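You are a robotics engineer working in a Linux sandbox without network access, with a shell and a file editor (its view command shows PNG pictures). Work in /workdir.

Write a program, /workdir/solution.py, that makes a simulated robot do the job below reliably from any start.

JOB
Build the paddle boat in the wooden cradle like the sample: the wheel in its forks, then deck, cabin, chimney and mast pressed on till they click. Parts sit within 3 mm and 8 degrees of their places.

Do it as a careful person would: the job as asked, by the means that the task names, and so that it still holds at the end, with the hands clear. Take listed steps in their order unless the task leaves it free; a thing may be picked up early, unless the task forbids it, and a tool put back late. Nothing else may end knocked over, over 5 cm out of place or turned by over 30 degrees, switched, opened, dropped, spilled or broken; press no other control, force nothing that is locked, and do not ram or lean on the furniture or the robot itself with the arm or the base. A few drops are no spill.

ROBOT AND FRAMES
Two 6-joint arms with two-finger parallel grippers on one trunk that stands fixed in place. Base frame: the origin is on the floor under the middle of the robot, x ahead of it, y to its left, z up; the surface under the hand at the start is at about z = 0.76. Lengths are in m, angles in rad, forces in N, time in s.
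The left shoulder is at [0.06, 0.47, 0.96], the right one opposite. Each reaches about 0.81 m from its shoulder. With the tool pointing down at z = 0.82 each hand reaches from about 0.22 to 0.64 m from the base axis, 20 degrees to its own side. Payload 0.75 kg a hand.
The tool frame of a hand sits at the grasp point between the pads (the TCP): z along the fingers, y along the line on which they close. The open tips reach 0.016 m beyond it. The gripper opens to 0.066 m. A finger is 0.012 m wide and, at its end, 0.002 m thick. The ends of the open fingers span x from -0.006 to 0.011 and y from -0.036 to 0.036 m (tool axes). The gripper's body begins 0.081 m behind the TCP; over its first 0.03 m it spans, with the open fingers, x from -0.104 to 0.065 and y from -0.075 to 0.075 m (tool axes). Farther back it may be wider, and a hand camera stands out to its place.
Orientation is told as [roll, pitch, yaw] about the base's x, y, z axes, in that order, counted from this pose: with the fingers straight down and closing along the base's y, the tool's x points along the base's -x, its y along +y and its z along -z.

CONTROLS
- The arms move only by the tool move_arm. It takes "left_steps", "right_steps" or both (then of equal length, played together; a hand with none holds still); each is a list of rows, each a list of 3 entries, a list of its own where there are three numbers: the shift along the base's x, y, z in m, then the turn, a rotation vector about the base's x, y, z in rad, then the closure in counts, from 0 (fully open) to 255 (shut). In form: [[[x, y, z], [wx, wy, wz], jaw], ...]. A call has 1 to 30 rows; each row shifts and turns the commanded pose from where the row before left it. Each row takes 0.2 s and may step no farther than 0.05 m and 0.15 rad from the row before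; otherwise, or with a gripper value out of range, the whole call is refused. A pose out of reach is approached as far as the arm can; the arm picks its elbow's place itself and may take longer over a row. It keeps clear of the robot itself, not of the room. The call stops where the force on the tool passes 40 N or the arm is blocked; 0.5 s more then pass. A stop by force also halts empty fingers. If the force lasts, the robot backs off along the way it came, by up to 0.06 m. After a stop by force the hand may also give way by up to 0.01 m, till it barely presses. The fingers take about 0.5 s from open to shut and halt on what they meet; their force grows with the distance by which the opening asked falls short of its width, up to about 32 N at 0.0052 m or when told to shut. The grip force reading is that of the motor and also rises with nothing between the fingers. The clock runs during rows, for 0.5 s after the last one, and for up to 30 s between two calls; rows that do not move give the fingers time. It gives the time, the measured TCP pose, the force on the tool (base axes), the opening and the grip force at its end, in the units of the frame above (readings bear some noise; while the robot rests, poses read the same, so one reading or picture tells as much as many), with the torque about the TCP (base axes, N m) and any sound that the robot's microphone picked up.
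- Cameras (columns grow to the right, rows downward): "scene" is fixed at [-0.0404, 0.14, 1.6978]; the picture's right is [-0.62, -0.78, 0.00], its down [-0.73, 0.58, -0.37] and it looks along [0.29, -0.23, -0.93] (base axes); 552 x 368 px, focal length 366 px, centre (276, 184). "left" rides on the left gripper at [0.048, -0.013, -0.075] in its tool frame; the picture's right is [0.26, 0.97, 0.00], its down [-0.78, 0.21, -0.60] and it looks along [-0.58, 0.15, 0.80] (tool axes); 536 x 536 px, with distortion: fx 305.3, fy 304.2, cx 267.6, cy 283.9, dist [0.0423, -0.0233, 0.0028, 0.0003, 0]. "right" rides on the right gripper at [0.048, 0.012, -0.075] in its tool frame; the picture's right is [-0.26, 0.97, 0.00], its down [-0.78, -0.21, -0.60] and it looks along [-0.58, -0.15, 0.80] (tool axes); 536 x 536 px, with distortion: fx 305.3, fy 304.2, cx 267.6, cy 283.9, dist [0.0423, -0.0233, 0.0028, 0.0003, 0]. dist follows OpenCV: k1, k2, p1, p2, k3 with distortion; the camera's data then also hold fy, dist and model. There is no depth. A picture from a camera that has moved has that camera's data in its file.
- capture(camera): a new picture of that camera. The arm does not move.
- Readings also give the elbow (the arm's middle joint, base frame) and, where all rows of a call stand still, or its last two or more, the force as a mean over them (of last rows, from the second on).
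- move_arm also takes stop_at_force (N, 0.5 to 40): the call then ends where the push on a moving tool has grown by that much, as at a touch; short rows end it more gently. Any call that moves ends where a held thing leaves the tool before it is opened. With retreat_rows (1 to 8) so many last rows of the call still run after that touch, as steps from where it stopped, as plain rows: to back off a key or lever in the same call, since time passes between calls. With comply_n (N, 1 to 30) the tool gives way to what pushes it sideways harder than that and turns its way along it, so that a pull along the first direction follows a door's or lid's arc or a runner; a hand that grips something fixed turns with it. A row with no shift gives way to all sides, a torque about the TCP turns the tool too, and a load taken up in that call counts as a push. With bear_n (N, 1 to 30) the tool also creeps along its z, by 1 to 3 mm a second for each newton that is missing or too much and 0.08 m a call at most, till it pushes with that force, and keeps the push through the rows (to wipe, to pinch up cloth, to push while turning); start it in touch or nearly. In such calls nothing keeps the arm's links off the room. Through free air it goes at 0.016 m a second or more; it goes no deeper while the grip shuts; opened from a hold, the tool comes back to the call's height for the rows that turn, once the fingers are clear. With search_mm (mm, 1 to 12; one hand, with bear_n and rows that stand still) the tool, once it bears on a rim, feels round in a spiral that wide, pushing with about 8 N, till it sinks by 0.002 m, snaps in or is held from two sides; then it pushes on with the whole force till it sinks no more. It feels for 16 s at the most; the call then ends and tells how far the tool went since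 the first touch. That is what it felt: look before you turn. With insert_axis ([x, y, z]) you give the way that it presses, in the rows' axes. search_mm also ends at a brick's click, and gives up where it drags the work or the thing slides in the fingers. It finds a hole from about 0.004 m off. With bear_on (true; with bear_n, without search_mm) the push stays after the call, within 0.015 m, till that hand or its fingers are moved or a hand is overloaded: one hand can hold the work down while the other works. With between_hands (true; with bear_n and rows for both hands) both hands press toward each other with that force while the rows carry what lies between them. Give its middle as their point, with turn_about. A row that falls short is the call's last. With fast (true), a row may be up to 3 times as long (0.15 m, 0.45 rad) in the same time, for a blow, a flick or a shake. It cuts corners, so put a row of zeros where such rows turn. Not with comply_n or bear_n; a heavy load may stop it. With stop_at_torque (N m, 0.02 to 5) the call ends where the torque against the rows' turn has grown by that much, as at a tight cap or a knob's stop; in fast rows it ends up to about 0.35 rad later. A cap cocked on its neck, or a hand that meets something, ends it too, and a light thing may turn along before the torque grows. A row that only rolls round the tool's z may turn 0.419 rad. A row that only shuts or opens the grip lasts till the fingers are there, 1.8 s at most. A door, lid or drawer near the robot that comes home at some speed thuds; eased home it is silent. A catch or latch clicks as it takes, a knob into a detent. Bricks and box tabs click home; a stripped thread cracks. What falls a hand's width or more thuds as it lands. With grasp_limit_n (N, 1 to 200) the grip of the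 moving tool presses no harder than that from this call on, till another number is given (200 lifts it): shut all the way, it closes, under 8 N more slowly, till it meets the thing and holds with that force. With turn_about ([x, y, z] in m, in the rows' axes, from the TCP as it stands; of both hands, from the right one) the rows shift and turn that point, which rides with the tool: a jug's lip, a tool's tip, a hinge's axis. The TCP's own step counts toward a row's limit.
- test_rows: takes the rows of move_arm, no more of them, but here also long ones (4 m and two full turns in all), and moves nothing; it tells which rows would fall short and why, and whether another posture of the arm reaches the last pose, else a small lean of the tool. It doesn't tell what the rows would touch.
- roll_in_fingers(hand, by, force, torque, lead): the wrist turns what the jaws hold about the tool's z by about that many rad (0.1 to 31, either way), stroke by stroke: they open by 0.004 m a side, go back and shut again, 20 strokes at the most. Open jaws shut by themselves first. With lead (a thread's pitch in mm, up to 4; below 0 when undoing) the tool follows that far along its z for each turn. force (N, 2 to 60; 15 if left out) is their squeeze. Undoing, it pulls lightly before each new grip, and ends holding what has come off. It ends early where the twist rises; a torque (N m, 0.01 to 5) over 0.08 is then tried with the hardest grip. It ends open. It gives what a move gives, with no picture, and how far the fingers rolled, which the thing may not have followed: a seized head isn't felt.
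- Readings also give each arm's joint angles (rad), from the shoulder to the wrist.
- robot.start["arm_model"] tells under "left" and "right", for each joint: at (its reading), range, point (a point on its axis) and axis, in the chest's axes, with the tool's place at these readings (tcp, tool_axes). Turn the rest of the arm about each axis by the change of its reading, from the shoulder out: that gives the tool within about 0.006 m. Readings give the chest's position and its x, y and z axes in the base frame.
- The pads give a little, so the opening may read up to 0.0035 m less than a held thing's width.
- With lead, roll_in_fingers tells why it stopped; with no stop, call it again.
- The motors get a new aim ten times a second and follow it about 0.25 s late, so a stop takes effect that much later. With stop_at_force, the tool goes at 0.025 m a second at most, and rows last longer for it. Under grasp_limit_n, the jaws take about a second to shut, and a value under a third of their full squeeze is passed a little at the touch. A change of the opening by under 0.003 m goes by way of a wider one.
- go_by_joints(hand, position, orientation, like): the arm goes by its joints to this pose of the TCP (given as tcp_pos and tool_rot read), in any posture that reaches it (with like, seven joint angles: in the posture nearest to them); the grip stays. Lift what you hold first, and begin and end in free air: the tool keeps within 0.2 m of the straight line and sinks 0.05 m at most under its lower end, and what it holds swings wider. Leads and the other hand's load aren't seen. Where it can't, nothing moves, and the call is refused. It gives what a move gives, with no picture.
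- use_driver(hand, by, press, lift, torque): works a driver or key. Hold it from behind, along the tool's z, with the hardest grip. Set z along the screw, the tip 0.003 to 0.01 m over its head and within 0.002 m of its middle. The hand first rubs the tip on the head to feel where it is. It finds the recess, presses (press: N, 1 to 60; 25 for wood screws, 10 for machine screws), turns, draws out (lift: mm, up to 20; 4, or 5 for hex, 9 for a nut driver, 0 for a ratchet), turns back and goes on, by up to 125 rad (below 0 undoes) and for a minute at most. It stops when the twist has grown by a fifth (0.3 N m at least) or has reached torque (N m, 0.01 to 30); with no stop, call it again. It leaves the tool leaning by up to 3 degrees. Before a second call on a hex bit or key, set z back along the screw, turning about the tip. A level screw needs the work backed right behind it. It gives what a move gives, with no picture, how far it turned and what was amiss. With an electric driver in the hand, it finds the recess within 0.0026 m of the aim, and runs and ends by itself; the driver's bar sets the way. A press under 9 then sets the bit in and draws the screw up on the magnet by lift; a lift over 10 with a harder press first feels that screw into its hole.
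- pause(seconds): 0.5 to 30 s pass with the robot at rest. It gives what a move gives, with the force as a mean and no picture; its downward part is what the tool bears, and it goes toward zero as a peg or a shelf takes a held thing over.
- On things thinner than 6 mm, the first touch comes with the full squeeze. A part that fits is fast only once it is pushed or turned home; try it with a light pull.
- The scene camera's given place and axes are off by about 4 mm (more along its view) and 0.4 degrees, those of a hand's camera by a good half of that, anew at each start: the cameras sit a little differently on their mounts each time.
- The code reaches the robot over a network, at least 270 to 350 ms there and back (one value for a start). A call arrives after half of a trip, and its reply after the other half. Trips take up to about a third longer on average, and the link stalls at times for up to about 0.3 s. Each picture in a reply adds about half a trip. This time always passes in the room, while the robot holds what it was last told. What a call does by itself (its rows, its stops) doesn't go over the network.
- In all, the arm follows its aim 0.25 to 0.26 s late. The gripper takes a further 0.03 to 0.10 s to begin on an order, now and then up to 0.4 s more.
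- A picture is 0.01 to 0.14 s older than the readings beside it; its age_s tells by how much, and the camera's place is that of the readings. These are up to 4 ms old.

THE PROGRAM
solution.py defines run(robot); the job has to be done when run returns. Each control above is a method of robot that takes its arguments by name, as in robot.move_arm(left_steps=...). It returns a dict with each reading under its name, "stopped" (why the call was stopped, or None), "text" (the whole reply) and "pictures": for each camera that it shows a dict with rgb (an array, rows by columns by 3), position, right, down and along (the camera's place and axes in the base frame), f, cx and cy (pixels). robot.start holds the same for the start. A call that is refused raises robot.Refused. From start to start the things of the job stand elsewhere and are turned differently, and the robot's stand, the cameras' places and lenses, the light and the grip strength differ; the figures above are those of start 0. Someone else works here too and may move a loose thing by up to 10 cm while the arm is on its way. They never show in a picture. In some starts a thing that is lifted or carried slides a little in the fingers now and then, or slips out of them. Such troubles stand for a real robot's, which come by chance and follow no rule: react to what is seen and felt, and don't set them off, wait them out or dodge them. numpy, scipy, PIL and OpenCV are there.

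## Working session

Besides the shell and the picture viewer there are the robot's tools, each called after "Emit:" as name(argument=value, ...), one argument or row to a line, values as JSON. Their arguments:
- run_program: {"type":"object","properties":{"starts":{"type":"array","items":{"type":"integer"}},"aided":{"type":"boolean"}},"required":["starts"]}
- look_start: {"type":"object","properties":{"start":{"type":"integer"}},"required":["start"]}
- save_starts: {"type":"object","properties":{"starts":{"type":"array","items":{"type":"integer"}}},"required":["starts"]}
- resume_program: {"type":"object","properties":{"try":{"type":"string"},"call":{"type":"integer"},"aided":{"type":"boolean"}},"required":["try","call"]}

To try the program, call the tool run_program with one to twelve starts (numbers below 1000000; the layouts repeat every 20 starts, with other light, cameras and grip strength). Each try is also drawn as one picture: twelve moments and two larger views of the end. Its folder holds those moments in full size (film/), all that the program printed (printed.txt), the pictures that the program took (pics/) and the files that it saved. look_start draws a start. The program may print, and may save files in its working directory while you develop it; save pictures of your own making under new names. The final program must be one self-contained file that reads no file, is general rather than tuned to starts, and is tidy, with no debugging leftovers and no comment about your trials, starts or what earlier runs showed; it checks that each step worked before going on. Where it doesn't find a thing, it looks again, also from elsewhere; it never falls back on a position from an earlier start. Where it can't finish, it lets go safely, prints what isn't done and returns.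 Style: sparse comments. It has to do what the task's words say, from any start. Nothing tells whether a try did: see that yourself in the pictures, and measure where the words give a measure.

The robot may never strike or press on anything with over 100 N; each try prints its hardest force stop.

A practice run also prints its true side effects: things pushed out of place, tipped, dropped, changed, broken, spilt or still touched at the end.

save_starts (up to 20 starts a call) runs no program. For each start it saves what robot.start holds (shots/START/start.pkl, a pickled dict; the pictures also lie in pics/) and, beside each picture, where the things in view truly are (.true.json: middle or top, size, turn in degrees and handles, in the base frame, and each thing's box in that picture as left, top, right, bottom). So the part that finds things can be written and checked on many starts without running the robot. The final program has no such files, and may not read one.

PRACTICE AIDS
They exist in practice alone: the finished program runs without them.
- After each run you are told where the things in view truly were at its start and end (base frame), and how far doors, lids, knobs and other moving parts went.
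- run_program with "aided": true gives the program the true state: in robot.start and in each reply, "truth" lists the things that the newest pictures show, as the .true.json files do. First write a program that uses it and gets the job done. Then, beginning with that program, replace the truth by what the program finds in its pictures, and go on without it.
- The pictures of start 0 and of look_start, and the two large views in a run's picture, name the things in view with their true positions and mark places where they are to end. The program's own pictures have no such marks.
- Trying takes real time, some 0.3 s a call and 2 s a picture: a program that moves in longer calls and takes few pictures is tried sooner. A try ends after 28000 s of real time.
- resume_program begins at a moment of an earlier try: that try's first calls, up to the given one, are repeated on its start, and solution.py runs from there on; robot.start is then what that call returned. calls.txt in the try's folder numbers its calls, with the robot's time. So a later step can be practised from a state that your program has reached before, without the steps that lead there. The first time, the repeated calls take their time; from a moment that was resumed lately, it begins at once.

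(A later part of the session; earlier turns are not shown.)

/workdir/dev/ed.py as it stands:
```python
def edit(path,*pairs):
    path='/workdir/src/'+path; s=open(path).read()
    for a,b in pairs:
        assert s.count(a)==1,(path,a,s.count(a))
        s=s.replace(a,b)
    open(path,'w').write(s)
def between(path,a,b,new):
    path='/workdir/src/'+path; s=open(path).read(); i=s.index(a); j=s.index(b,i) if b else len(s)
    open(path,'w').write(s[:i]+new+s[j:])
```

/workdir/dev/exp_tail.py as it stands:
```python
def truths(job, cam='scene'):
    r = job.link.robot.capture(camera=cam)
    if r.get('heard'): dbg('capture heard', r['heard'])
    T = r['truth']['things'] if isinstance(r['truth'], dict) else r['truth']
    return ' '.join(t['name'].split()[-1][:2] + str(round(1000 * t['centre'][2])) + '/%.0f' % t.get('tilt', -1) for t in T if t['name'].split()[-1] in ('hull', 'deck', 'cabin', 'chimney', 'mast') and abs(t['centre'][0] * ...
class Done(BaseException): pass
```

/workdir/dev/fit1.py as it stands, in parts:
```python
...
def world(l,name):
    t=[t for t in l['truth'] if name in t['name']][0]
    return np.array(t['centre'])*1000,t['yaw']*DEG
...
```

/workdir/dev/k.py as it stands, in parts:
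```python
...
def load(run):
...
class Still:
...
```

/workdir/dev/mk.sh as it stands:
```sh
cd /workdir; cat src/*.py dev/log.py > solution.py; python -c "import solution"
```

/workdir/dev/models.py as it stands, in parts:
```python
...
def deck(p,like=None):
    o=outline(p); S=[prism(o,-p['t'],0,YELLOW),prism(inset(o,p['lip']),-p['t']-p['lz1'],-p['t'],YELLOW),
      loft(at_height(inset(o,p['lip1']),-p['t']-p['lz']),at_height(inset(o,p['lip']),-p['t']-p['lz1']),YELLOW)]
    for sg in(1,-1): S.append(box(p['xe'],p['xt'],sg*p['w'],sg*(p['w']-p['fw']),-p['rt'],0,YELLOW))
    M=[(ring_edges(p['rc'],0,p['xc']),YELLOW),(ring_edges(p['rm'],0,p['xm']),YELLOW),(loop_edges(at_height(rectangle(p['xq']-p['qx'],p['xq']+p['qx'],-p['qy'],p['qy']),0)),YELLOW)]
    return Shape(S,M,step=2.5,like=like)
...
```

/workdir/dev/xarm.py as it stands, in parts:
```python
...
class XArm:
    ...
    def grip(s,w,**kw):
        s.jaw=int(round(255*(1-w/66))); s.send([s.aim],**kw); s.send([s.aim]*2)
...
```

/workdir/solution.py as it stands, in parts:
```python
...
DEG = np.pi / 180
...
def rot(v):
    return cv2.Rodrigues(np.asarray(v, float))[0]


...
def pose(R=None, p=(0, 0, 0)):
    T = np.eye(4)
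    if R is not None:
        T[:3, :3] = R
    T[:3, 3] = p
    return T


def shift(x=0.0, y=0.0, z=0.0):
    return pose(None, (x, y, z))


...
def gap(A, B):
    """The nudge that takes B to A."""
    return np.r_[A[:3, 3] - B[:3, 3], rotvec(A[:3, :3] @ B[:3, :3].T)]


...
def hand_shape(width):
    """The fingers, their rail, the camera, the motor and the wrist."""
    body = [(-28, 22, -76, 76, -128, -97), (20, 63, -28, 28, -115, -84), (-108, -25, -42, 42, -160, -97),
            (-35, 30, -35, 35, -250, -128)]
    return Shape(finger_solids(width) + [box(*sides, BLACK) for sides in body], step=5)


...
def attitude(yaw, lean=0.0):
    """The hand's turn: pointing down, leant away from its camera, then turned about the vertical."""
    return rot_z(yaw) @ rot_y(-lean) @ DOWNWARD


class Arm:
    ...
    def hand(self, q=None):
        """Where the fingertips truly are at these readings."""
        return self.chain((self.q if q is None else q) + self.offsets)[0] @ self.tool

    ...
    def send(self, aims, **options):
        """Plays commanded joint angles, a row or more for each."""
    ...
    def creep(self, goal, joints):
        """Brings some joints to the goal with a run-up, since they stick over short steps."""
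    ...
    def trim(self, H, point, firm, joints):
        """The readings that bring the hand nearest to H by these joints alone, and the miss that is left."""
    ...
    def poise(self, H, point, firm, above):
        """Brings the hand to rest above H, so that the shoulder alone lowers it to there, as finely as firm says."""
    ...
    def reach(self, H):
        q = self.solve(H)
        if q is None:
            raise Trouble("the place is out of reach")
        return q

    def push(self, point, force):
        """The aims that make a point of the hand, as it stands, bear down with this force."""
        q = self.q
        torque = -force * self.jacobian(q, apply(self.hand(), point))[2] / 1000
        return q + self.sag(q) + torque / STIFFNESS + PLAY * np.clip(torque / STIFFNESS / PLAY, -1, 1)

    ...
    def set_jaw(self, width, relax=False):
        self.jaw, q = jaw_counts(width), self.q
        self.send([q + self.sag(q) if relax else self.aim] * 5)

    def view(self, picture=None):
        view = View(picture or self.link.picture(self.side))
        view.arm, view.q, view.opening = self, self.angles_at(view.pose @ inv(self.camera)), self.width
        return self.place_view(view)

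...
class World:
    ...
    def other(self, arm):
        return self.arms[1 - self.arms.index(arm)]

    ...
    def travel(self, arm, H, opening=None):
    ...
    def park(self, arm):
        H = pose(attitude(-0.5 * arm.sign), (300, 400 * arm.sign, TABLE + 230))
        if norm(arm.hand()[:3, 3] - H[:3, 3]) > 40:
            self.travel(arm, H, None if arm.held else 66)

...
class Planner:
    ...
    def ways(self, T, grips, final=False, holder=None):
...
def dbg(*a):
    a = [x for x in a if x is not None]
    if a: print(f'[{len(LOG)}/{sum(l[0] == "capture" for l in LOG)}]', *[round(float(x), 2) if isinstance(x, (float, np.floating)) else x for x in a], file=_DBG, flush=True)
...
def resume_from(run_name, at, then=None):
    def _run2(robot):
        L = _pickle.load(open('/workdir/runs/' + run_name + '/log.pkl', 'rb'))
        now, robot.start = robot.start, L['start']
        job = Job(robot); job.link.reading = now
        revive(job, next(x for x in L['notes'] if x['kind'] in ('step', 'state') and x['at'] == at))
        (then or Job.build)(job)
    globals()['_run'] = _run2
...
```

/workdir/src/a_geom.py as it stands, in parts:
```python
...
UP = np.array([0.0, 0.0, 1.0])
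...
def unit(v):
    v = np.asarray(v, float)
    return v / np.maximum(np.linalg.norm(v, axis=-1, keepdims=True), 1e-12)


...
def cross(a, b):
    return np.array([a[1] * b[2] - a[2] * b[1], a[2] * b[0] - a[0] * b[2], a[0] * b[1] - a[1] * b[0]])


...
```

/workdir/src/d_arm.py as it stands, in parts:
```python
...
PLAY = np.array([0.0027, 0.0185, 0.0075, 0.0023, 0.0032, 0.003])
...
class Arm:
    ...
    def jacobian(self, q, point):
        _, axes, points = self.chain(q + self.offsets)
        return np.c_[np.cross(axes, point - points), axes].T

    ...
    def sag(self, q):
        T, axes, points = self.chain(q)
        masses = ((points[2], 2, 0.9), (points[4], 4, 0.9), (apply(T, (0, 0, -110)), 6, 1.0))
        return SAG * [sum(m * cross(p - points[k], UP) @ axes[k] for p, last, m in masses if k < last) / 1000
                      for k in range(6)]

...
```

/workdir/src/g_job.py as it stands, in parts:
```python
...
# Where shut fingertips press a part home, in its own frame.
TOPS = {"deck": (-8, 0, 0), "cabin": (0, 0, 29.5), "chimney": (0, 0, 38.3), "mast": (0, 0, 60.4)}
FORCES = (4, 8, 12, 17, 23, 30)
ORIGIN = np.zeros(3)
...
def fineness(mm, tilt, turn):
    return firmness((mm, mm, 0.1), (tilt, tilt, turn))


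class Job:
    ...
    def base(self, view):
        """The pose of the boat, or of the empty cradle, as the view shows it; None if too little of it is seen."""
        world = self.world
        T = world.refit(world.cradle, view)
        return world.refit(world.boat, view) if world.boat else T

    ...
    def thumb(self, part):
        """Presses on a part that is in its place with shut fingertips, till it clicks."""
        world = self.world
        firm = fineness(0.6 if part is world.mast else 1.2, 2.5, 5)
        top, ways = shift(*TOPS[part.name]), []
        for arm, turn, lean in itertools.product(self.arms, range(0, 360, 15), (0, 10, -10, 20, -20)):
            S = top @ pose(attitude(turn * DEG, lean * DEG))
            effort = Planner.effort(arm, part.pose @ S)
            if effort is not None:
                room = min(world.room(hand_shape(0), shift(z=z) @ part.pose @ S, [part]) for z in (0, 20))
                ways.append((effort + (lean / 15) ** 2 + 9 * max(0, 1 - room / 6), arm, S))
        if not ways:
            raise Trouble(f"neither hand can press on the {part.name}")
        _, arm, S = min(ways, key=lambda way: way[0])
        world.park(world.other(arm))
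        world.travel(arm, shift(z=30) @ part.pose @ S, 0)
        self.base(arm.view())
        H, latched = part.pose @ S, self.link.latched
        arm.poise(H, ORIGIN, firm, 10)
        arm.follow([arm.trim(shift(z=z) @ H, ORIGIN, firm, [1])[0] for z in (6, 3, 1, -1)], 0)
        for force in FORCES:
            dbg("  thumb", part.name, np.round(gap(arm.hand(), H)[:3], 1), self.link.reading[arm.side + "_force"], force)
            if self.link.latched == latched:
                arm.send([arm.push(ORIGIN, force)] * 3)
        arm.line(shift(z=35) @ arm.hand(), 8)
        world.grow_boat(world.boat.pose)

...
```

```bash
cd /workdir; for s in 12 13; do echo == $s; grep -E " X |heard|!!|sits|thumb|fel" runs/023_start$s/dbg.txt | cut -c1-130 | sed 's/\/[0-9]*\]/]/'; done
```

```text
== 12
[61]   hull sits [-0.6  0.3  0.3 -1.   0.   0.3] 0.94 latched 0
[90]   wheel sits [  0.6   0.3  -1.2  -0.3   0.  -90.8] 0.85 latched 0
[116] X == deck 0
[119] X lifted 4.6 [-2, -3, -7] hu784/0 de804/1
[123] X pushed (4, 8) [-2, -4, 1] hu784/0 de799/1
[126] X pushed (12, 17) [5, 7, 11] hu784/0 de799/1
[129] X pushed (23, 30) [1, 0, 16] hu784/0 de798/1
[132] X lifted 6.0 [-3, -4, -7] hu784/0 de806/1
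[137] X pushed (4, 8, 12) [8, 12, 10] hu784/0 de799/1
[138] X tilt 1 1 [-6, -6, 1] [0.11, -0.23, -0.06]
[139] X tilt 1 2 [-10, -15, 1] [0.22, -0.34, -0.05]
[140] X tilt 1 3 [-11, -15, 0] [0.21, -0.39, -0.04]
[141] X tilt 1 4.5 [-4, -5, 3] [-0.09, -0.13, -0.02]
[142] X tilt 1 6 [4, 5, 4] [-0.25, 0.06, 0.01]
[145] X pushed (12, 17) [11, 17, 13] hu785/2 de801/6
[146] X back
[150] X pushed (8, 12, 17) [4, 8, 12] hu784/0 de799/1
[153] X lifted 5.6 [-2, -4, -7] hu784/0 de806/1
[159] X pushed (4, 8, 12, 17) [12, 17, 13] hu784/0 de798/0
[160]   heard snap
[160] X tilt 0 1 [11, 15, 7] [-0.48, -0.03, -0.04]
[163] X pushed (12, 17) [7, 10, 14] hu784/0 de798/0
[164]   heard pop
[164] X back
[168] X pushed (8, 12, 17) [5, 9, 12] hu784/0 de798/1
[171] X lifted 4.5 [-3, -3, -8] hu784/0 de803/1
[176]   heard snap
[177] X pushed (4, 8, 12, 17) [5, 8, 12] hu784/0 de798/0
[177] X == end 1
[182]   deck sits [ 0.3 -0.6  1.   0.6  0.1  0.2] 0.94 latched 1
[210]   heard snap
[215]   cabin sits [-0.  -0.1  0.9  0.6  0.1 -0.2] 0.93 latched 2
[260]   heard snap
[260] X == chimney 3
[263] X lifted 3.6 [-1, -3, -7] hu788/3 de802/3 ca820/3 ch826/3
[267] X pushed (4, 8) [0, 0, 3] hu786/2 de800/2 ca818/2 ch823/2
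[269]   heard pop
[270] X pushed (12, 17) [7, 12, 8] hu785/1 de798/1 ca817/1 ch821/1
[273] X pushed (23, 30) [10, 14, 14] hu784/1 de798/1 ca817/1 ch821/1
[276] X lifted 3.4 [1, 2, -6] hu786/2 de801/2 ca820/2 ch825/2
[281] X pushed (4, 8, 12) [10, 15, 9] hu784/1 de798/1 ca817/1 ch821/1
[282] X tilt 1 1 [-7, -8, 2] [0.33, -0.52, -0.09]
[283] X tilt 1 2 [-3, -3, 3] [0.09, -0.4, -0.05]
[284] X tilt 1 3 [-2, -4, 3] [0.18, -0.42, -0.06]
[285] X tilt 1 4.5 [-7, -8, 2] [0.18, -0.58, -0.11]
[286] X tilt 1 6 [-8, -10, 3] [0.11, -0.58, -0.06]
[289] X pushed (12, 17) [7, 11, 10] hu784/0 de798/2 ca817/2 ch821/2
[290] X back
[294] X pushed (8, 12, 17) [8, 11, 13] hu784/0 de797/0 ca816/0 ch820/0
[297] X lifted 2.3 [0, 1, -7] hu785/1 de801/1 ca820/1 ch824/1
[303] X pushed (4, 8, 12, 17) [12, 15, 15] hu784/0 de797/0 ca816/0 ch820/0
[303] X == end 2
[308]   chimney sits [ 0.3 -0.3  1.7  0.7  0.2 73. ] 0.9 latched 2
[314]   thumb chimney [ 1.2 -1.7  2.3] [-2.6, 2.5, 1.9] 4
[315]   thumb chimney [ 1.3 -1.5  2.2] [-1.7, 2.3, -0.4] 8
[316]   thumb chimney [ 0.4 -0.4  0.2] [-0.8, 1.8, 2.7] 12
[317]   thumb chimney [ 0.1 -0.3 -0.1] [4.4, -7.6, 9.5] 17
[318]   thumb chimney [-0.2  0.  -0.3] [-1.7, 1.0, 12.4] 23
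[319]   thumb chimney [-0.4  0.3 -0.5] [0.4, -1.5, 15.8] 30
[326]   thumb chimney [0.3 0.2 1.7] [0.0, -1.7, 4.8] 4
[327]   thumb chimney [0.2 0.4 1.5] [3.1, -3.2, 1.2] 8
[328]   thumb chimney [-0.6  0.4  0.7] [0.8, -1.2, 4.5] 12
[329]   thumb chimney [-0.7  0.5  0.4] [6.2, -9.0, 10.9] 17
[330]   thumb chimney [-0.9  0.8  0.3] [1.2, -1.2, 11.1] 23
[331]   thumb chimney [-0.9  1.1  0.1] [4.0, -4.7, 15.4] 30
[342]   thumb cabin [ 1.  -1.   1.8] [-1.3, 4.0, 6.8] 4
[343]   thumb cabin [ 1.1 -1.1  1.9] [2.0, -4.1, 5.9] 8
[344]   thumb cabin [ 1.3 -1.5  1.7] [-1.2, 1.0, 7.2] 12
[345]   thumb cabin [ 1.  -1.5  1.5] [5.3, -7.2, 12.8] 17
[346]   thumb cabin [ 0.9 -1.4  1.4] [0.3, 0.5, 14.2] 23
[347]   thumb cabin [ 0.7 -1.5  1.2] [5.5, -8.3, 20.9] 30
[354]   thumb deck [ 5.  -7.4 30.9] [-8.1, 11.3, 21.2] 4
[355]   thumb deck [ 5.1 -7.3 31.8] [0.7, -0.5, 1.7] 8
[356]   thumb deck [ 4.6 -6.8 31.6] [-1.4, 0.9, 4.3] 12
[357]   thumb deck [ 4.  -6.8 31.3] [10.6, -13.9, 11.4] 17
[358]   thumb deck [ 3.7 -6.6 31.2] [10.5, -14.6, 15.0] 23
[359]   thumb deck [ 3.5 -6.3 31. ] [6.5, -9.9, 16.0] 30
[428]   heard snap
[428] X == mast 4
[431] X lifted 4.1 [-4, 2, -6] hu784/0 de798/0 ca816/0 ch820/0 ma841/3
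[435] X pushed (4, 8) [7, -11, 9] hu784/0 de798/0 ca816/0 ch820/0 ma837/4
[438] X pushed (12, 17) [8, -12, 15] hu784/0 de798/0 ca816/0 ch820/0 ma836/1
[441] X pushed (23, 30) [3, -2, 15] hu784/0 de798/0 ca816/0 ch821/0 ma834/10
[444] X lifted 4.2 [-3, 5, -7] hu784/0 de798/0 ca816/0 ch820/0 ma840/10
[449] X pushed (4, 8, 12) [10, -12, 13] hu784/0 de798/0 ca816/0 ch821/0 ma832/16
[450] X tilt 1 1 [-5, 5, 3] [0.2, 0.09, -0.01]
[451] X tilt 1 2 [-13, 15, -1] [-0.22, -0.21, 0.11]
[452] X tilt 1 3 [-14, 16, 0] [-0.29, -0.21, 0.1]
[453] X tilt 1 4.5 [-14, 16, 0] [-0.18, -0.24, 0.08]
[454] X tilt 1 6 [-15, 17, -1] [-0.15, -0.24, 0.11]
[457] X pushed (12, 17) [0, 2, 10] hu784/0 de798/0 ca816/0 ch821/0 ma827/32
[458] X back
[462] X pushed (8, 12, 17) [-3, 4, 12] hu784/0 de798/0 ca816/0 ch820/0 ma826/33
[465] X lifted 7.7 [1, -1, -4] hu784/0 de798/0 ca816/0 ch820/0 ma835/33
[471] X pushed (4, 8, 12, 17) [6, -8, 14] hu784/0 de798/0 ca816/0 ch820/0 ma826/33
[471] X == end 4
[476]   mast sits [-13.5 -11.6 -12.7  -1.2   2.7  -1.4] 0.09 latched 4
[476] !! the mast does not sit in its place
[521] !! the mast is nowhere to be seen
[561] !! the mast is nowhere to be seen
== 13
[49] !! the place for the part is not as it was
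[70] !! the place for the part is not as it was
[94] !! the place for the part is not as it was
```

```bash
cd /workdir/dev; cat > a_.py <<'E'
import pickle,sys
for run,lo in (('023_start12',100),('022_start12',0)):
    L=pickle.load(open(f'/workdir/runs/{run}/log.pkl','rb')); last=None; print(run)
    for i,(n,k,r) in enumerate(L['log']):
        if i<lo or isinstance(r,str): continue
        if r.get('heard'): print(i+1,'HEARD',r['heard'])
        if n!='capture' or (run[:3]=='023' and (i<172 or 262<i<304 or i>432)) or (run[:3]=='022' and i>48): continue
        T=r['truth']['things'] if isinstance(r['truth'],dict) else r['truth']
        s=' '.join(t['name'].split()[-1][:2]+str([round(1000*z) for z in t['foot_top_z']]+[round(1000*t['centre'][2])]).replace(' ','')+'/%s'%t.get('tilt') for t in T if t['name'].split()[-1] in('hull','deck','cabin','chimney','mast') and abs(t['centre'][0]-.375)<.015 and t['centre'][2]<.845)
        if s and s!=last: print(i+1,s)
        last=s or last
print(T[0])
E
python a_.py
```

```text
023_start12
160 HEARD snap
164 HEARD pop
176 HEARD snap
177 hu[770,798,784]/0 de[792,805,798]/0
180 hu[770,798,784]/0 de[791,804,798]/0
204 hu[770,798,784]/0 de[791,804,798]/0 ca[824,860,842]/0
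209 hu[770,798,784]/0 de[791,804,798]/0 ca[819,855,837]/1
210 HEARD snap
213 hu[770,798,784]/0 de[791,804,798]/0 ca[799,834,816]/0
233 hu[770,798,784]/0 de[791,804,798]/0 ca[799,834,816]/0 ch[822,866,844]/1
240 hu[770,798,784]/0 de[791,804,798]/0 ca[799,834,816]/0
244 hu[770,798,784]/0 de[791,804,798]/0 ca[799,834,816]/0 ch[812,856,834]/2
254 hu[770,798,784]/0 de[791,804,798]/0 ca[799,834,816]/0 ch[810,854,832]/3
260 HEARD snap
263 hu[770,807,788]/3 de[791,813,802]/3 ca[801,839,820]/3 ch[804,849,826]/3
269 HEARD pop
306 hu[770,798,784]/0 de[792,805,799]/0 ca[800,835,818]/0 ch[800,843,822]/0
323 hu[770,798,784]/0 de[791,804,797]/0 ca[799,834,816]/0 ch[799,842,820]/0
400 hu[770,798,784]/0 de[791,804,797]/0 ca[799,834,816]/0 ch[799,842,820]/0 ma[805,871,838]/1
404 hu[770,798,784]/0 de[791,804,797]/0 ca[799,834,816]/0 ch[799,842,820]/0 ma[803,869,836]/1
410 hu[770,798,784]/0 de[791,804,797]/0 ca[799,834,816]/0 ch[799,842,820]/0 ma[804,870,837]/1
419 hu[770,798,784]/0 de[791,804,797]/0 ca[799,834,816]/0 ch[799,842,820]/0
428 HEARD snap
431 hu[770,798,784]/0 de[791,804,798]/0 ca[799,834,816]/0 ch[799,842,820]/0 ma[808,875,841]/3
022_start12
2 hu[770,798,784]/0 de[792,805,799]/0 ca[800,835,818]/0 ch[800,843,822]/0
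32 hu[770,798,784]/0 de[792,805,799]/0 ca[800,835,818]/0 ch[800,843,822]/0 ma[811,877,844]/1
40 hu[770,798,784]/0 de[792,805,799]/0 ca[800,835,818]/0 ch[800,843,822]/0 ma[810,877,844]/4
47 HEARD snap
48 hu[770,798,784]/0 de[791,804,798]/0 ca[799,834,816]/0 ch[799,842,820]/0 ma[802,869,836]/3
54 HEARD pop
61 HEARD snap
64 HEARD pop
71 HEARD snap
77 HEARD pop
79 HEARD pop
81 HEARD snap, snap
98 HEARD pop
100 HEARD snap
{'name': 'red hull', 'centre': [0.375, 0.014, 0.784], 'size': [0.159, 0.054, 0.028], 'yaw': -90.0, 'tilt': 0, 'foot_top_z': [0.77, 0.798]}
```

```bash
cd /workdir/dev; cat > a_.py <<'E'
from ed import *
edit('g_job.py',('''TOPS = {"deck": (-8, 0, 0), "cabin": (0, 0, 29.5), "chimney": (0, 0, 38.3), "mast": (0, 0, 60.4)}''',
'''TOPS = {"deck": [(8, 0, 0), (38, 0, 0), (42, 16, 0), (42, -16, 0), (64, 0, 0), (-24, 19, 0), (-24, -19, 0)],
        "cabin": [(0, 0, 29.5)], "chimney": [(0, 0, 38.3)], "mast": [(0, 0, 60.4)]}'''),
('''        top, ways = shift(*TOPS[part.name]), []
        for arm, turn, lean in itertools.product(self.arms, range(0, 360, 15), (0, 10, -10, 20, -20)):
            S = top @ pose(attitude(turn * DEG, lean * DEG))
            effort = Planner.effort(arm, part.pose @ S)
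            if effort is not None:
                room = min(world.room(hand_shape(0), shift(z=z) @ part.pose @ S, [part]) for z in (0, 20))
                ways.append((effort + (lean / 15) ** 2 + 9 * max(0, 1 - room / 6), arm, S))
''','''        ways = []
        for top, turn, lean in itertools.product(TOPS[part.name], range(0, 360, 30), (0, 12, -12, 25, -25)):
            S = pose(attitude(turn * DEG, lean * DEG), top)
            room = min(world.room(hand_shape(0), shift(z=z) @ part.pose @ S, [part, world.hull]) for z in (0, 20))
            for arm in self.arms if room > 3 else ():
                effort = Planner.effort(arm, part.pose @ S)
                if effort is not None:
                    ways.append((effort + (lean / 15) ** 2 + 9 * max(0, 1 - room / 8) + abs(top[0] - 8) / 20, arm, S))
'''))
E
python a_.py; cd ..; sh dev/mk.sh; cat dev/exp_tail.py >> solution.py; cat >> solution.py <<'E'
def exp(job):
    W = job.world; deck = W.deck
    def F(arm): return np.round(job.link.reading[arm.side + '_force']).astype(int).tolist()
    def T(tag): dbg('X', tag, truths(job))
    def pop():
        P = Planner(W, deck); way = next(w for w in P.fittings if w.grip.pose[0, 3] > 10 and W.room(hand_shape(66), w.hand, W.parts[:3] + [W.cradle]) > 3)
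        arm = way.arm; W.park(W.other(arm)); W.travel(arm, shift(z=45) @ way.hand, 66); job.base(arm.view())
        H = shift(z=2.5) @ deck.pose @ way.twin @ way.grip.pose
        arm.line(shift(z=9) @ H); f = fineness(0.9, 1.5, 1.5); arm.poise(H, ORIGIN, f, 9); arm.creep(arm.trim(H, ORIGIN, f, [1])[0], [1])
        arm.set_jaw(0); H = arm.hand(); c = H[:3, 3]; dbg('X gripped', arm.width); n = job.link.latched
        for d in (0, 1, -1, 2, -2, 3, -3, 4.5, -4.5):
            R = rot(np.array([0, d * DEG, 0])); q = arm.reach(pose(R, c - R @ c) @ H); a = arm.push(ORIGIN, 14) - arm.q
            arm.send([q + a] * 3); n = max(n, job.link.latched)
            if job.link.latched < n: break
        dbg('X tilted', d, F(arm)); arm.set_jaw(66, relax=True); arm.line(shift(z=50) @ arm.hand())
    def press(part, top, wiggle=False):
        TOPS[part.name] = [top]; dbg('X press', part.name, top, wiggle)
        if wiggle:
            old = Arm.line
            def line(arm, H, *a, **k):
                Arm.line = old; H0 = arm.hand(); lead = arm.push(ORIGIN, 10) - arm.q
                for d in ((2, 0), (-2, 0), (0, 2), (0, -2), (3, 3), (-3, -3), (3, -3), (-3, 3)):
                    arm.send([arm.reach(shift(*d) @ H0) + lead] * 2); dbg('X wig', d, np.round(gap(arm.hand(), H0)[:3], 1))
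                old(arm, H, *a, **k)
            Arm.line = line
        job.thumb(part); T('after')
    T('start')
    press(W.deck, (52, 10, 0))
    for first, second in ((W.cabin, (52, 10, 0)), (W.chimney, (-24, 19, 0)), (None, (52, 10, 0)), (W.cabin, (-24, -19, 0)), (W.chimney, (52, 10, 0))):
        try:
            pop(); T('popped'); n = job.link.latched
            if first: press(first, (0, 0, 29.5 if first is W.cabin else 38.3))
            if job.link.latched == n: press(deck, second)
            if job.link.latched == n: press(deck, (52, 10, 0), True)
        except Trouble: pass
resume_from('020_start12', 246, exp)
E
```

```text
(no output)
```

Emit:
resume_program(
  try="020_start12",
  call=246,
  aided=true,
)

```text
start 12: the program ran to its end; ended at 942 s after 256 calls; force stops 0; side effects: none; picture: runs/024_start12/film.png
truly, at the start (base frame, m): red hull middle [0.366, 0.369, 0.774], turned 59.0 degrees; green paddle wheel middle [0.418, 0.155, 0.779], turned -100.0 degrees; yellow deck middle [0.323, -0.216, 0.766], turned -95.0 degrees; blue cabin middle [0.419, -0.281, 0.778], turned -9.0 degrees; orange chimney middle [0.401, -0.119, 0.782], turned 38.0 degrees; purple mast middle [0.283, -0.044, 0.764], turned -166.0 degrees; glued sample boat middle [0.502, 0.076, 0.817], turned -90.0 degrees; kitchen scale tare button middle [0.519, -0.255, 0.779], slid to -0.0 (shut 0.0, open 0.002); marker pen middle [0.555, 0.1, 0.769], turned -78.0 degrees; kitchen scale middle [0.605, -0.2, 0.769], turned -90.0 degrees; olive towel middle [0.695, 0.199, 0.781]
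truly, at the end (base frame, m): red hull middle [0.375, 0.013, 0.784], turned -90.0 degrees; green paddle wheel middle [0.375, 0.077, 0.791], turned -90.0 degrees; yellow deck middle [0.375, 0.013, 0.798], turned -90.0 degrees; blue cabin middle [0.375, 0.003, 0.816], turned 89.0 degrees; orange chimney middle [0.375, 0.039, 0.82], turned 37.0 degrees; purple mast middle [0.283, -0.044, 0.764], turned -166.0 degrees; glued sample boat middle [0.502, 0.076, 0.817], turned -90.0 degrees; marker pen middle [0.555, 0.1, 0.769], turned -78.0 degrees; kitchen scale tare button middle [0.519, -0.255, 0.779], slid to -0.0 (shut 0.0, open 0.002); kitchen scale middle [0.605, -0.2, 0.769], turned -90.0 degrees; sealer timer middle [0.727, -0.117, 0.79], turned to -51.4 degrees (shut -120.0, open 120.0); olive towel middle [0.695, 0.199, 0.781]
truly, parts that move: kitchen scale tare button slides from 0 (shut) to 2 (open) mm: -0 at the start, -0 to -0 on the way, -0 at the end; sealer timer turns from -120 (shut) to 120 (open) degrees: -51.4 at the start, -51.4 to -51.4 on the way, -51.4 at the end
calls 256 pictures 35 real 312 cpu 14
```

```bash
cd /workdir; grep -E " X |heard|!!|thumb.* (4|30)$" runs/024*/dbg.txt | cut -c1-130 | sed 's/\/[0-9]*\]/]/'
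```

```text
[1] X start hu784/0 de799/0 ca818/0 ch822/0
[1] X press deck (52, 10, 0) False
[5]   thumb deck [0.3 0.8 1.3] [-7.9, -9.5, 3.6] 4
[6]   heard snap
[6]   thumb deck [0.1 0.7 0.9] [8.2, 9.1, 5.1] 30
[8] X after hu784/0 de798/0 ca816/0 ch820/0
[16] X gripped 53.0
[25] X tilted -4.5 [9, 13, 12]
[28] X popped hu784/0 de798/0 ca816/0 ch820/0
[28] X press cabin (0, 0, 29.5) False
[33]   thumb cabin [ 2.1 -1.1  2.4] [-3.7, 7.0, 5.7] 4
[38]   thumb cabin [ 1.4 -0.9  1.8] [6.2, -9.1, 18.9] 30
[41] X after hu784/0 de798/0 ca816/0 ch820/0
[41] X press deck (52, 10, 0) False
[46]   thumb deck [1.4 2.9 0.9] [-5.3, -7.8, 4.4] 4
[51]   thumb deck [1.2 3.1 0.3] [-4.7, -6.9, 15.5] 30
[54] X after hu784/0 de798/0 ca816/0 ch820/0
[54] X press deck (52, 10, 0) True
[58]   thumb deck [-1.3 -1.3  1.8] [-2.9, -4.6, 2.2] 4
[63]   thumb deck [-4.1 -3.6  0.3] [14.0, 14.7, 12.4] 30
[65] X wig (2, 0) [ 0.1 -0.   0.3]
[66] X wig (-2, 0) [-0.2 -0.3  0.2]
[67] X wig (0, 2) [-0.3 -0.3  0.3]
[68] X wig (0, -2) [-0.4 -0.6  0.2]
[69] X wig (3, 3) [-1.1 -1.3  0.3]
[70] X wig (-3, -3) [-2.9 -3.4  0.2]
[71] X wig (3, -3) [-3.3 -4.   0.3]
[72] X wig (-3, 3) [-3.2 -3.8  0.2]
[74] X after hu784/0 de798/0 ca816/0 ch820/0
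[82] X gripped 53.1
[90]   heard pop
[90] X tilted 4.5 [-3, -6, 7]
[93] X popped hu784/0 de799/0 ca818/0 ch822/0
[93] X press chimney (0, 0, 38.3) False
[99]   thumb chimney [ 1.1 -0.4  0.9] [-9.1, 10.6, 1.1] 4
[104]   thumb chimney [ 0.9 -0.3 -0.8] [9.1, -11.8, 20.3] 30
[107] X after hu784/0 de797/0 ca816/0 ch820/0
[107] X press deck (-24, 19, 0) False
[114]   heard snap
[114]   thumb deck [ 2.1 -1.8  2.2] [-6.2, 6.5, 5.8] 4
[114]   thumb deck [ 2.1 -1.8  2.2] [-6.2, 6.5, 5.8] 30
[116] X after hu784/0 de798/0 ca816/0 ch820/0
[124] X gripped 53.0
[132]   heard pop
[132] X tilted 4.5 [0, -1, 7]
[135] X popped hu784/0 de799/0 ca818/0 ch822/0
[135] X press deck (52, 10, 0) False
[140]   thumb deck [ 0.3 -0.1  0.7] [-9.9, -12.2, 2.2] 4
[144]   heard snap
[144]   thumb deck [-0.3 -1.6  0.1] [-3.7, -4.4, 8.9] 30
[146] X after hu784/0 de798/0 ca816/0 ch820/0
[153] X gripped 52.7
[161]   heard pop
[161] X tilted 4.5 [-6, -10, 7]
[164] X popped hu784/0 de799/0 ca818/0 ch822/0
[164] X press cabin (0, 0, 29.5) False
[173]   thumb cabin [2.  1.2 1.7] [-8.4, 12.3, 2.9] 4
[178]   thumb cabin [1.7 3.2 0.9] [7.0, -10.4, 15.9] 30
[181] X after hu784/0 de797/0 ca816/0 ch820/0
[181] X press deck (-24, -19, 0) False
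[187]   heard snap
[187]   thumb deck [-0.2 -1.2  1.9] [-4.1, 8.0, 5.4] 4
[187]   thumb deck [-0.2 -1.2  1.9] [-4.1, 8.0, 5.4] 30
[189] X after hu784/0 de798/0 ca816/0 ch820/0
[197] X gripped 53.1
[206] X tilted -4.5 [9, 11, 12]
[209] X popped hu784/0 de798/0 ca816/0 ch820/0
[209] X press chimney (0, 0, 38.3) False
[215]   thumb chimney [ 1.   0.6 -0.3] [-2.8, 3.6, 4.2] 4
[220]   thumb chimney [ 0.5  1.5 -0.9] [4.4, -5.9, 18.5] 30
[223] X after hu784/0 de798/0 ca816/0 ch820/0
[223] X press deck (52, 10, 0) False
[228]   thumb deck [2.9 0.5 1.7] [-11.6, -13.9, 5.5] 4
[233]   thumb deck [ 3.6 -1.1  1.4] [-3.9, -2.1, 13.8] 30
[236] X after hu784/0 de798/0 ca816/0 ch820/0
[236] X press deck (52, 10, 0) True
[240]   thumb deck [0.1 1.9 1.7] [-9.4, -9.8, 2.2] 4
[245]   thumb deck [0.2 1.7 1.1] [1.7, 1.1, 14.9] 30
[247] X wig (2, 0) [-0.2 -0.   0.4]
[248] X wig (-2, 0) [0.1 0.3 0.1]
[249] X wig (0, 2) [0.1 0.5 0.3]
[250] X wig (0, -2) [0.2 0.5 0.2]
[251] X wig (3, 3) [0.3 0.5 0.2]
[252] X wig (-3, -3) [-0.5 -0.2  0.4]
[253] X wig (3, -3) [-0.9 -1.5  0.6]
[254] X wig (-3, 3) [-1.1 -1.7  0.5]
[256] X after hu784/0 de798/0 ca816/0 ch820/0
```

```bash
cd /workdir/dev; cat > m8.py <<'E'
from k import *
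rows=[]
for run in sys.argv[1:]:
  for d in sorted(glob.glob(f'/workdir/runs/{run}*')):
    L=pickle.load(open(d+'/log.pkl','rb')); job=Job(Still(L))
    for s in L['notes']:
        if s['kind']!='send': continue
        arm=job.arms[s['side']=='right']; a=s['aims'][-1]-arm.sag(s['q0'])-s['q0']
        # shoulder only
        if np.abs(a[[0,2,3,4,5]]).max()<0.0006 and a[1]>0.015:
            dq=s['q']-s['q0']; J=arm.jacobian(s['q'],arm.hand(s['q'])[:3,3]); e=J[:3]@(dq*[1,0,1,1,1,1])
            out=unit((arm.hand(s['q'])[:3,3]-arm.shoulder)*[1,1,0]); side=np.cross(UP,out)
            rows.append(np.r_[s['q'][2],s['q'][4],dq*1000,(a[1]-PLAY[1]-dq[1])*1000,e@out,e@side,len(s['aims'])])
R=np.array(rows); R=R[np.argsort(R[:,0])]
np.set_printoptions(precision=1,linewidth=200)
print(len(R))
for part in np.array_split(R,4): print('mean',part.mean(0),'\n  sd',part.std(0))
print(R[::max(1,len(R)//24)])
E
python m8.py 020 023 024 022
```

```text
78
mean [ 1.2  1.   0.  23.4 -0.3  0.4 -2.8  0.1  4.   0.7  0.1  5.6] 
  sd [ 0.1  0.1  1.2 17.5  3.2  2.8  4.3  2.4 12.7  0.7  0.5  0.5]
mean [ 1.4  1.  -0.3 29.3 -0.8  0.9 -2.2 -0.3  5.5  0.8 -0.1  5.5] 
  sd [ 0.1  0.1  1.4 21.   6.9  2.3  5.7  3.2 13.2  1.5  0.7  0.5]
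mean [ 1.7  0.8 -0.4 22.9 -0.6  1.3 -2.6 -1.2 -0.7  0.8 -0.4  5.6] 
  sd [ 0.2  0.2  1.6 16.7  2.3  3.7  2.7  5.   4.   0.6  0.7  0.7]
mean [ 2.1  0.6  0.  19.6  0.1  1.4 -3.9 -1.6  1.1  0.8 -0.2  5.1] 
  sd [ 0.1  0.1  1.7 11.9  2.   4.9  2.7  7.1  4.1  0.9  0.7  0.9]
[[  0.9   1.4  -2.1  66.1  -3.3   4.8  -2.7   2.7   3.5   1.8   0.6   5. ]
 [  1.    1.    0.7   8.2   0.8   0.6  -0.1  -2.2  -4.3  -0.2  -0.5   6. ]
 [  1.2   1.2  -0.   54.7  -0.9  -1.3  -4.    5.5   2.8   1.1   0.3   5. ]
 [  1.2   1.    1.6  17.7   0.   -1.2   0.    2.3   2.4  -0.    0.7   6. ]
 [  1.2   1.2  -2.   20.    3.3   4.8  -6.6  -3.6   2.9   0.5   0.2   5. ]
 [  1.2   1.1   0.4  15.5  -0.6  -4.7  -3.5   1.8   1.2   1.1  -0.5   6. ]
 [  1.3   0.9   0.7  53.6   2.5   2.1  -9.5  -0.7   6.9   1.2  -0.7   5. ]
 [  1.3   0.9  -4.5  60.3  -6.2   4.9   4.   -2.    1.4   1.4  -1.6   5. ]
 [  1.3   1.    0.   46.8  16.4   1.8 -12.6  -1.   13.4  -2.9   0.2   5. ]
 [  1.3   0.8   0.1  20.4  -0.9  -3.9  -2.1   9.2  -2.1   0.8  -0.5   6. ]
 [  1.4   1.1   0.5  22.5  -0.2   2.3   0.6  -0.1   4.1  -0.1  -0.7   5. ]
 [  1.4   1.    0.6  18.4  -0.8   0.4  -1.3   1.7   1.6   0.6   0.4   6. ]
 [  1.4   1.   -2.3   4.   -0.7   2.2   0.9   1.6  -0.3   0.   -0.8   6. ]
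 [  1.5   1.    1.4  16.2  -0.8   0.2  -2.5   2.1   0.3   0.8  -0.7   6. ]
 [  1.5   0.9   2.1  26.1  -5.4   1.6  -0.3   2.9  -4.3   2.1  -1.3   6. ]
 [  1.6   0.9  -1.1  18.5  -0.4   3.2  -0.4  -2.8  -1.1   0.2  -0.    6. ]
 [  1.7   0.7   0.1   4.9  -0.8  -0.2  -2.7  -8.3  -2.3   0.8  -0.3   6. ]
 [  1.7   0.5  -0.4  69.7  -3.4  14.2   0.1 -17.4   4.2   0.9  -1.3   5. ]
 [  2.    0.6  -0.4   3.8  -0.3  -3.8  -4.8   3.2  -0.3   1.2  -0.4   6. ]
 [  2.    0.6  -0.7  26.3   0.9   2.1  -4.2  -1.8  -0.    0.4   0.2   4. ]
 [  2.    0.8  -0.6  32.1  -2.8  -2.2  -1.    1.6  -4.8   1.4   0.6   4. ]
 [  2.    0.6   0.8  19.9   0.3  -0.2  -6.6  -0.2   4.3   1.2   0.1   6. ]
 [  2.    0.5  -2.2  26.2  -0.6  -2.5  -3.7   2.8  -5.5   0.5  -1.8   6. ]
 [  2.1   0.5  -2.7  24.9  -2.3  14.9  -5.1 -21.8  -1.9   2.8  -0.8   6. ]
 [  2.2   0.6   2.   25.1   1.7   2.2 -10.    0.9   3.2   1.3  -0.3   4. ]
 [  2.2   0.5  -1.3  24.6   5.1   5.4  -7.2 -10.4   3.1  -0.7  -0.    4. ]]
```

```bash
cd /workdir/dev; cat > m9.py <<'E'
from k import *
rows=[]
for run in sys.argv[1:]:
  for d in sorted(glob.glob(f'/workdir/runs/{run}*')):
    L=pickle.load(open(d+'/log.pkl','rb')); job=Job(Still(L)); prev={}
    for s in L['notes']:
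        if s['kind']!='send': continue
        arm=job.arms[s['side']=='right']; a=s['aims'][-1]-arm.sag(s['q0'])-s['q0']; p=prev.get(s['side']); prev[s['side']]=s
        if p is None: continue
        A=np.array([x-arm.sag(s['q0'])-s['q0'] for x in s['aims']])
        pw=np.sign(np.round((p['aims'][-1]-arm.sag(p['q'])-p['aims'][-3]+arm.sag(p['q']))/0.0005)) if len(p['aims'])>2 else np.zeros(6)
        rows.append((np.abs(A).max(0)<0.0006,s['q']-s['q0'],pw,s['q0'],len(s['aims']),s['aim0']-s['q0']-arm.sag(s['q0']),s['side'],a,s['held']))
np.set_printoptions(precision=1,linewidth=200)
for k in range(6):
    R=[r for r in rows if r[0][k] and np.abs(r[7]).max()>0.003 and abs(r[1][1])<0.09]
    d=np.array([r[1][k] for r in R])*1000; w=np.array([r[2][k] for r in R]); dq2=np.array([r[1][1] for r in R])*1000; l=np.array([r[5][k] for r in R])*1000
    ok=np.abs(d)<14
    print('joint',k,len(R),'mean %.1f sd %.1f'%(d[ok].mean(),d[ok].std()),*[f'| prev {x}: n={(ok&(w==x)).sum()} {d[ok&(w==x)].mean():.1f}±{d[ok&(w==x)].std():.1f}' for x in(-1,0,1) if (ok&(w==x)).sum()>3],*[f'| q2 {n}: {d[ok&m].mean():.1f}±{d[ok&m].std():.1f} n={(ok&m).sum()}' for n,m in(('still',np.abs(dq2)<2),('down',dq2>=2)) if (ok&m).sum()>3])
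    if ok.sum()>10:
        X=np.c_[np.ones(ok.sum()),w[ok],l[ok],dq2[ok]/20]; c=np.linalg.lstsq(X,d[ok],rcond=None)[0]; print('    const,prevway,lead,dq2',c,'res',(d[ok]-X@c).std())
E
python m9.py 020 023 024 022
```

```text
joint 0 751 mean -0.0 sd 1.1 | prev -1: n=48 -0.2±0.9 | prev 0: n=651 -0.1±1.1 | prev 1: n=52 0.1±1.2 | q2 still: -0.0±0.9 n=535 | q2 down: -0.2±1.6 n=131
    const,prevway,lead,dq2 [-0.   1.2 -0.4  0. ] res 1.0421173166171391
joint 1 328 mean -0.0 sd 0.9 | prev 0: n=223 -0.2±0.8 | prev 1: n=103 0.3±1.0 | q2 still: -0.0±0.8 n=318 | q2 down: 2.5±0.6 n=5
    const,prevway,lead,dq2 [-0. -0.  0. 20.] res 6.640325602936693e-16
joint 2 450 mean -0.8 sd 3.6 | prev -1: n=41 -1.1±2.7 | prev 0: n=351 -0.7±3.7 | prev 1: n=55 -0.9±3.5 | q2 still: -0.8±3.5 n=325 | q2 down: -0.7±3.7 n=109
    const,prevway,lead,dq2 [-0.5  2.8 -0.4 -0.1] res 3.3344684484224807
joint 3 163 mean 0.4 sd 2.6 | prev -1: n=37 -0.8±2.9 | prev 0: n=73 0.2±1.9 | prev 1: n=51 1.6±2.7 | q2 still: 0.2±2.4 n=71 | q2 down: 0.6±2.8 n=77
    const,prevway,lead,dq2 [0.1 0.7 0.2 0.4] res 2.352874819633199
joint 4 118 mean -2.3 sd 4.0 | prev -1: n=55 -3.4±4.4 | prev 0: n=43 -2.0±3.4 | prev 1: n=20 -0.1±2.8 | q2 still: -0.9±2.4 n=30 | q2 down: -2.7±4.3 n=77
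    const,prevway,lead,dq2 [-1.5  2.4 -0.2 -0.4] res 3.767473274323463
joint 5 360 mean -0.2 sd 2.8 | prev -1: n=73 -0.8±3.8 | prev 0: n=241 -0.2±2.3 | prev 1: n=44 1.0±3.3 | q2 still: -0.2±2.6 n=239 | q2 down: -0.2±3.4 n=86
    const,prevway,lead,dq2 [-0.1  1.3 -0.1  0.1] res 2.758843651163394
```

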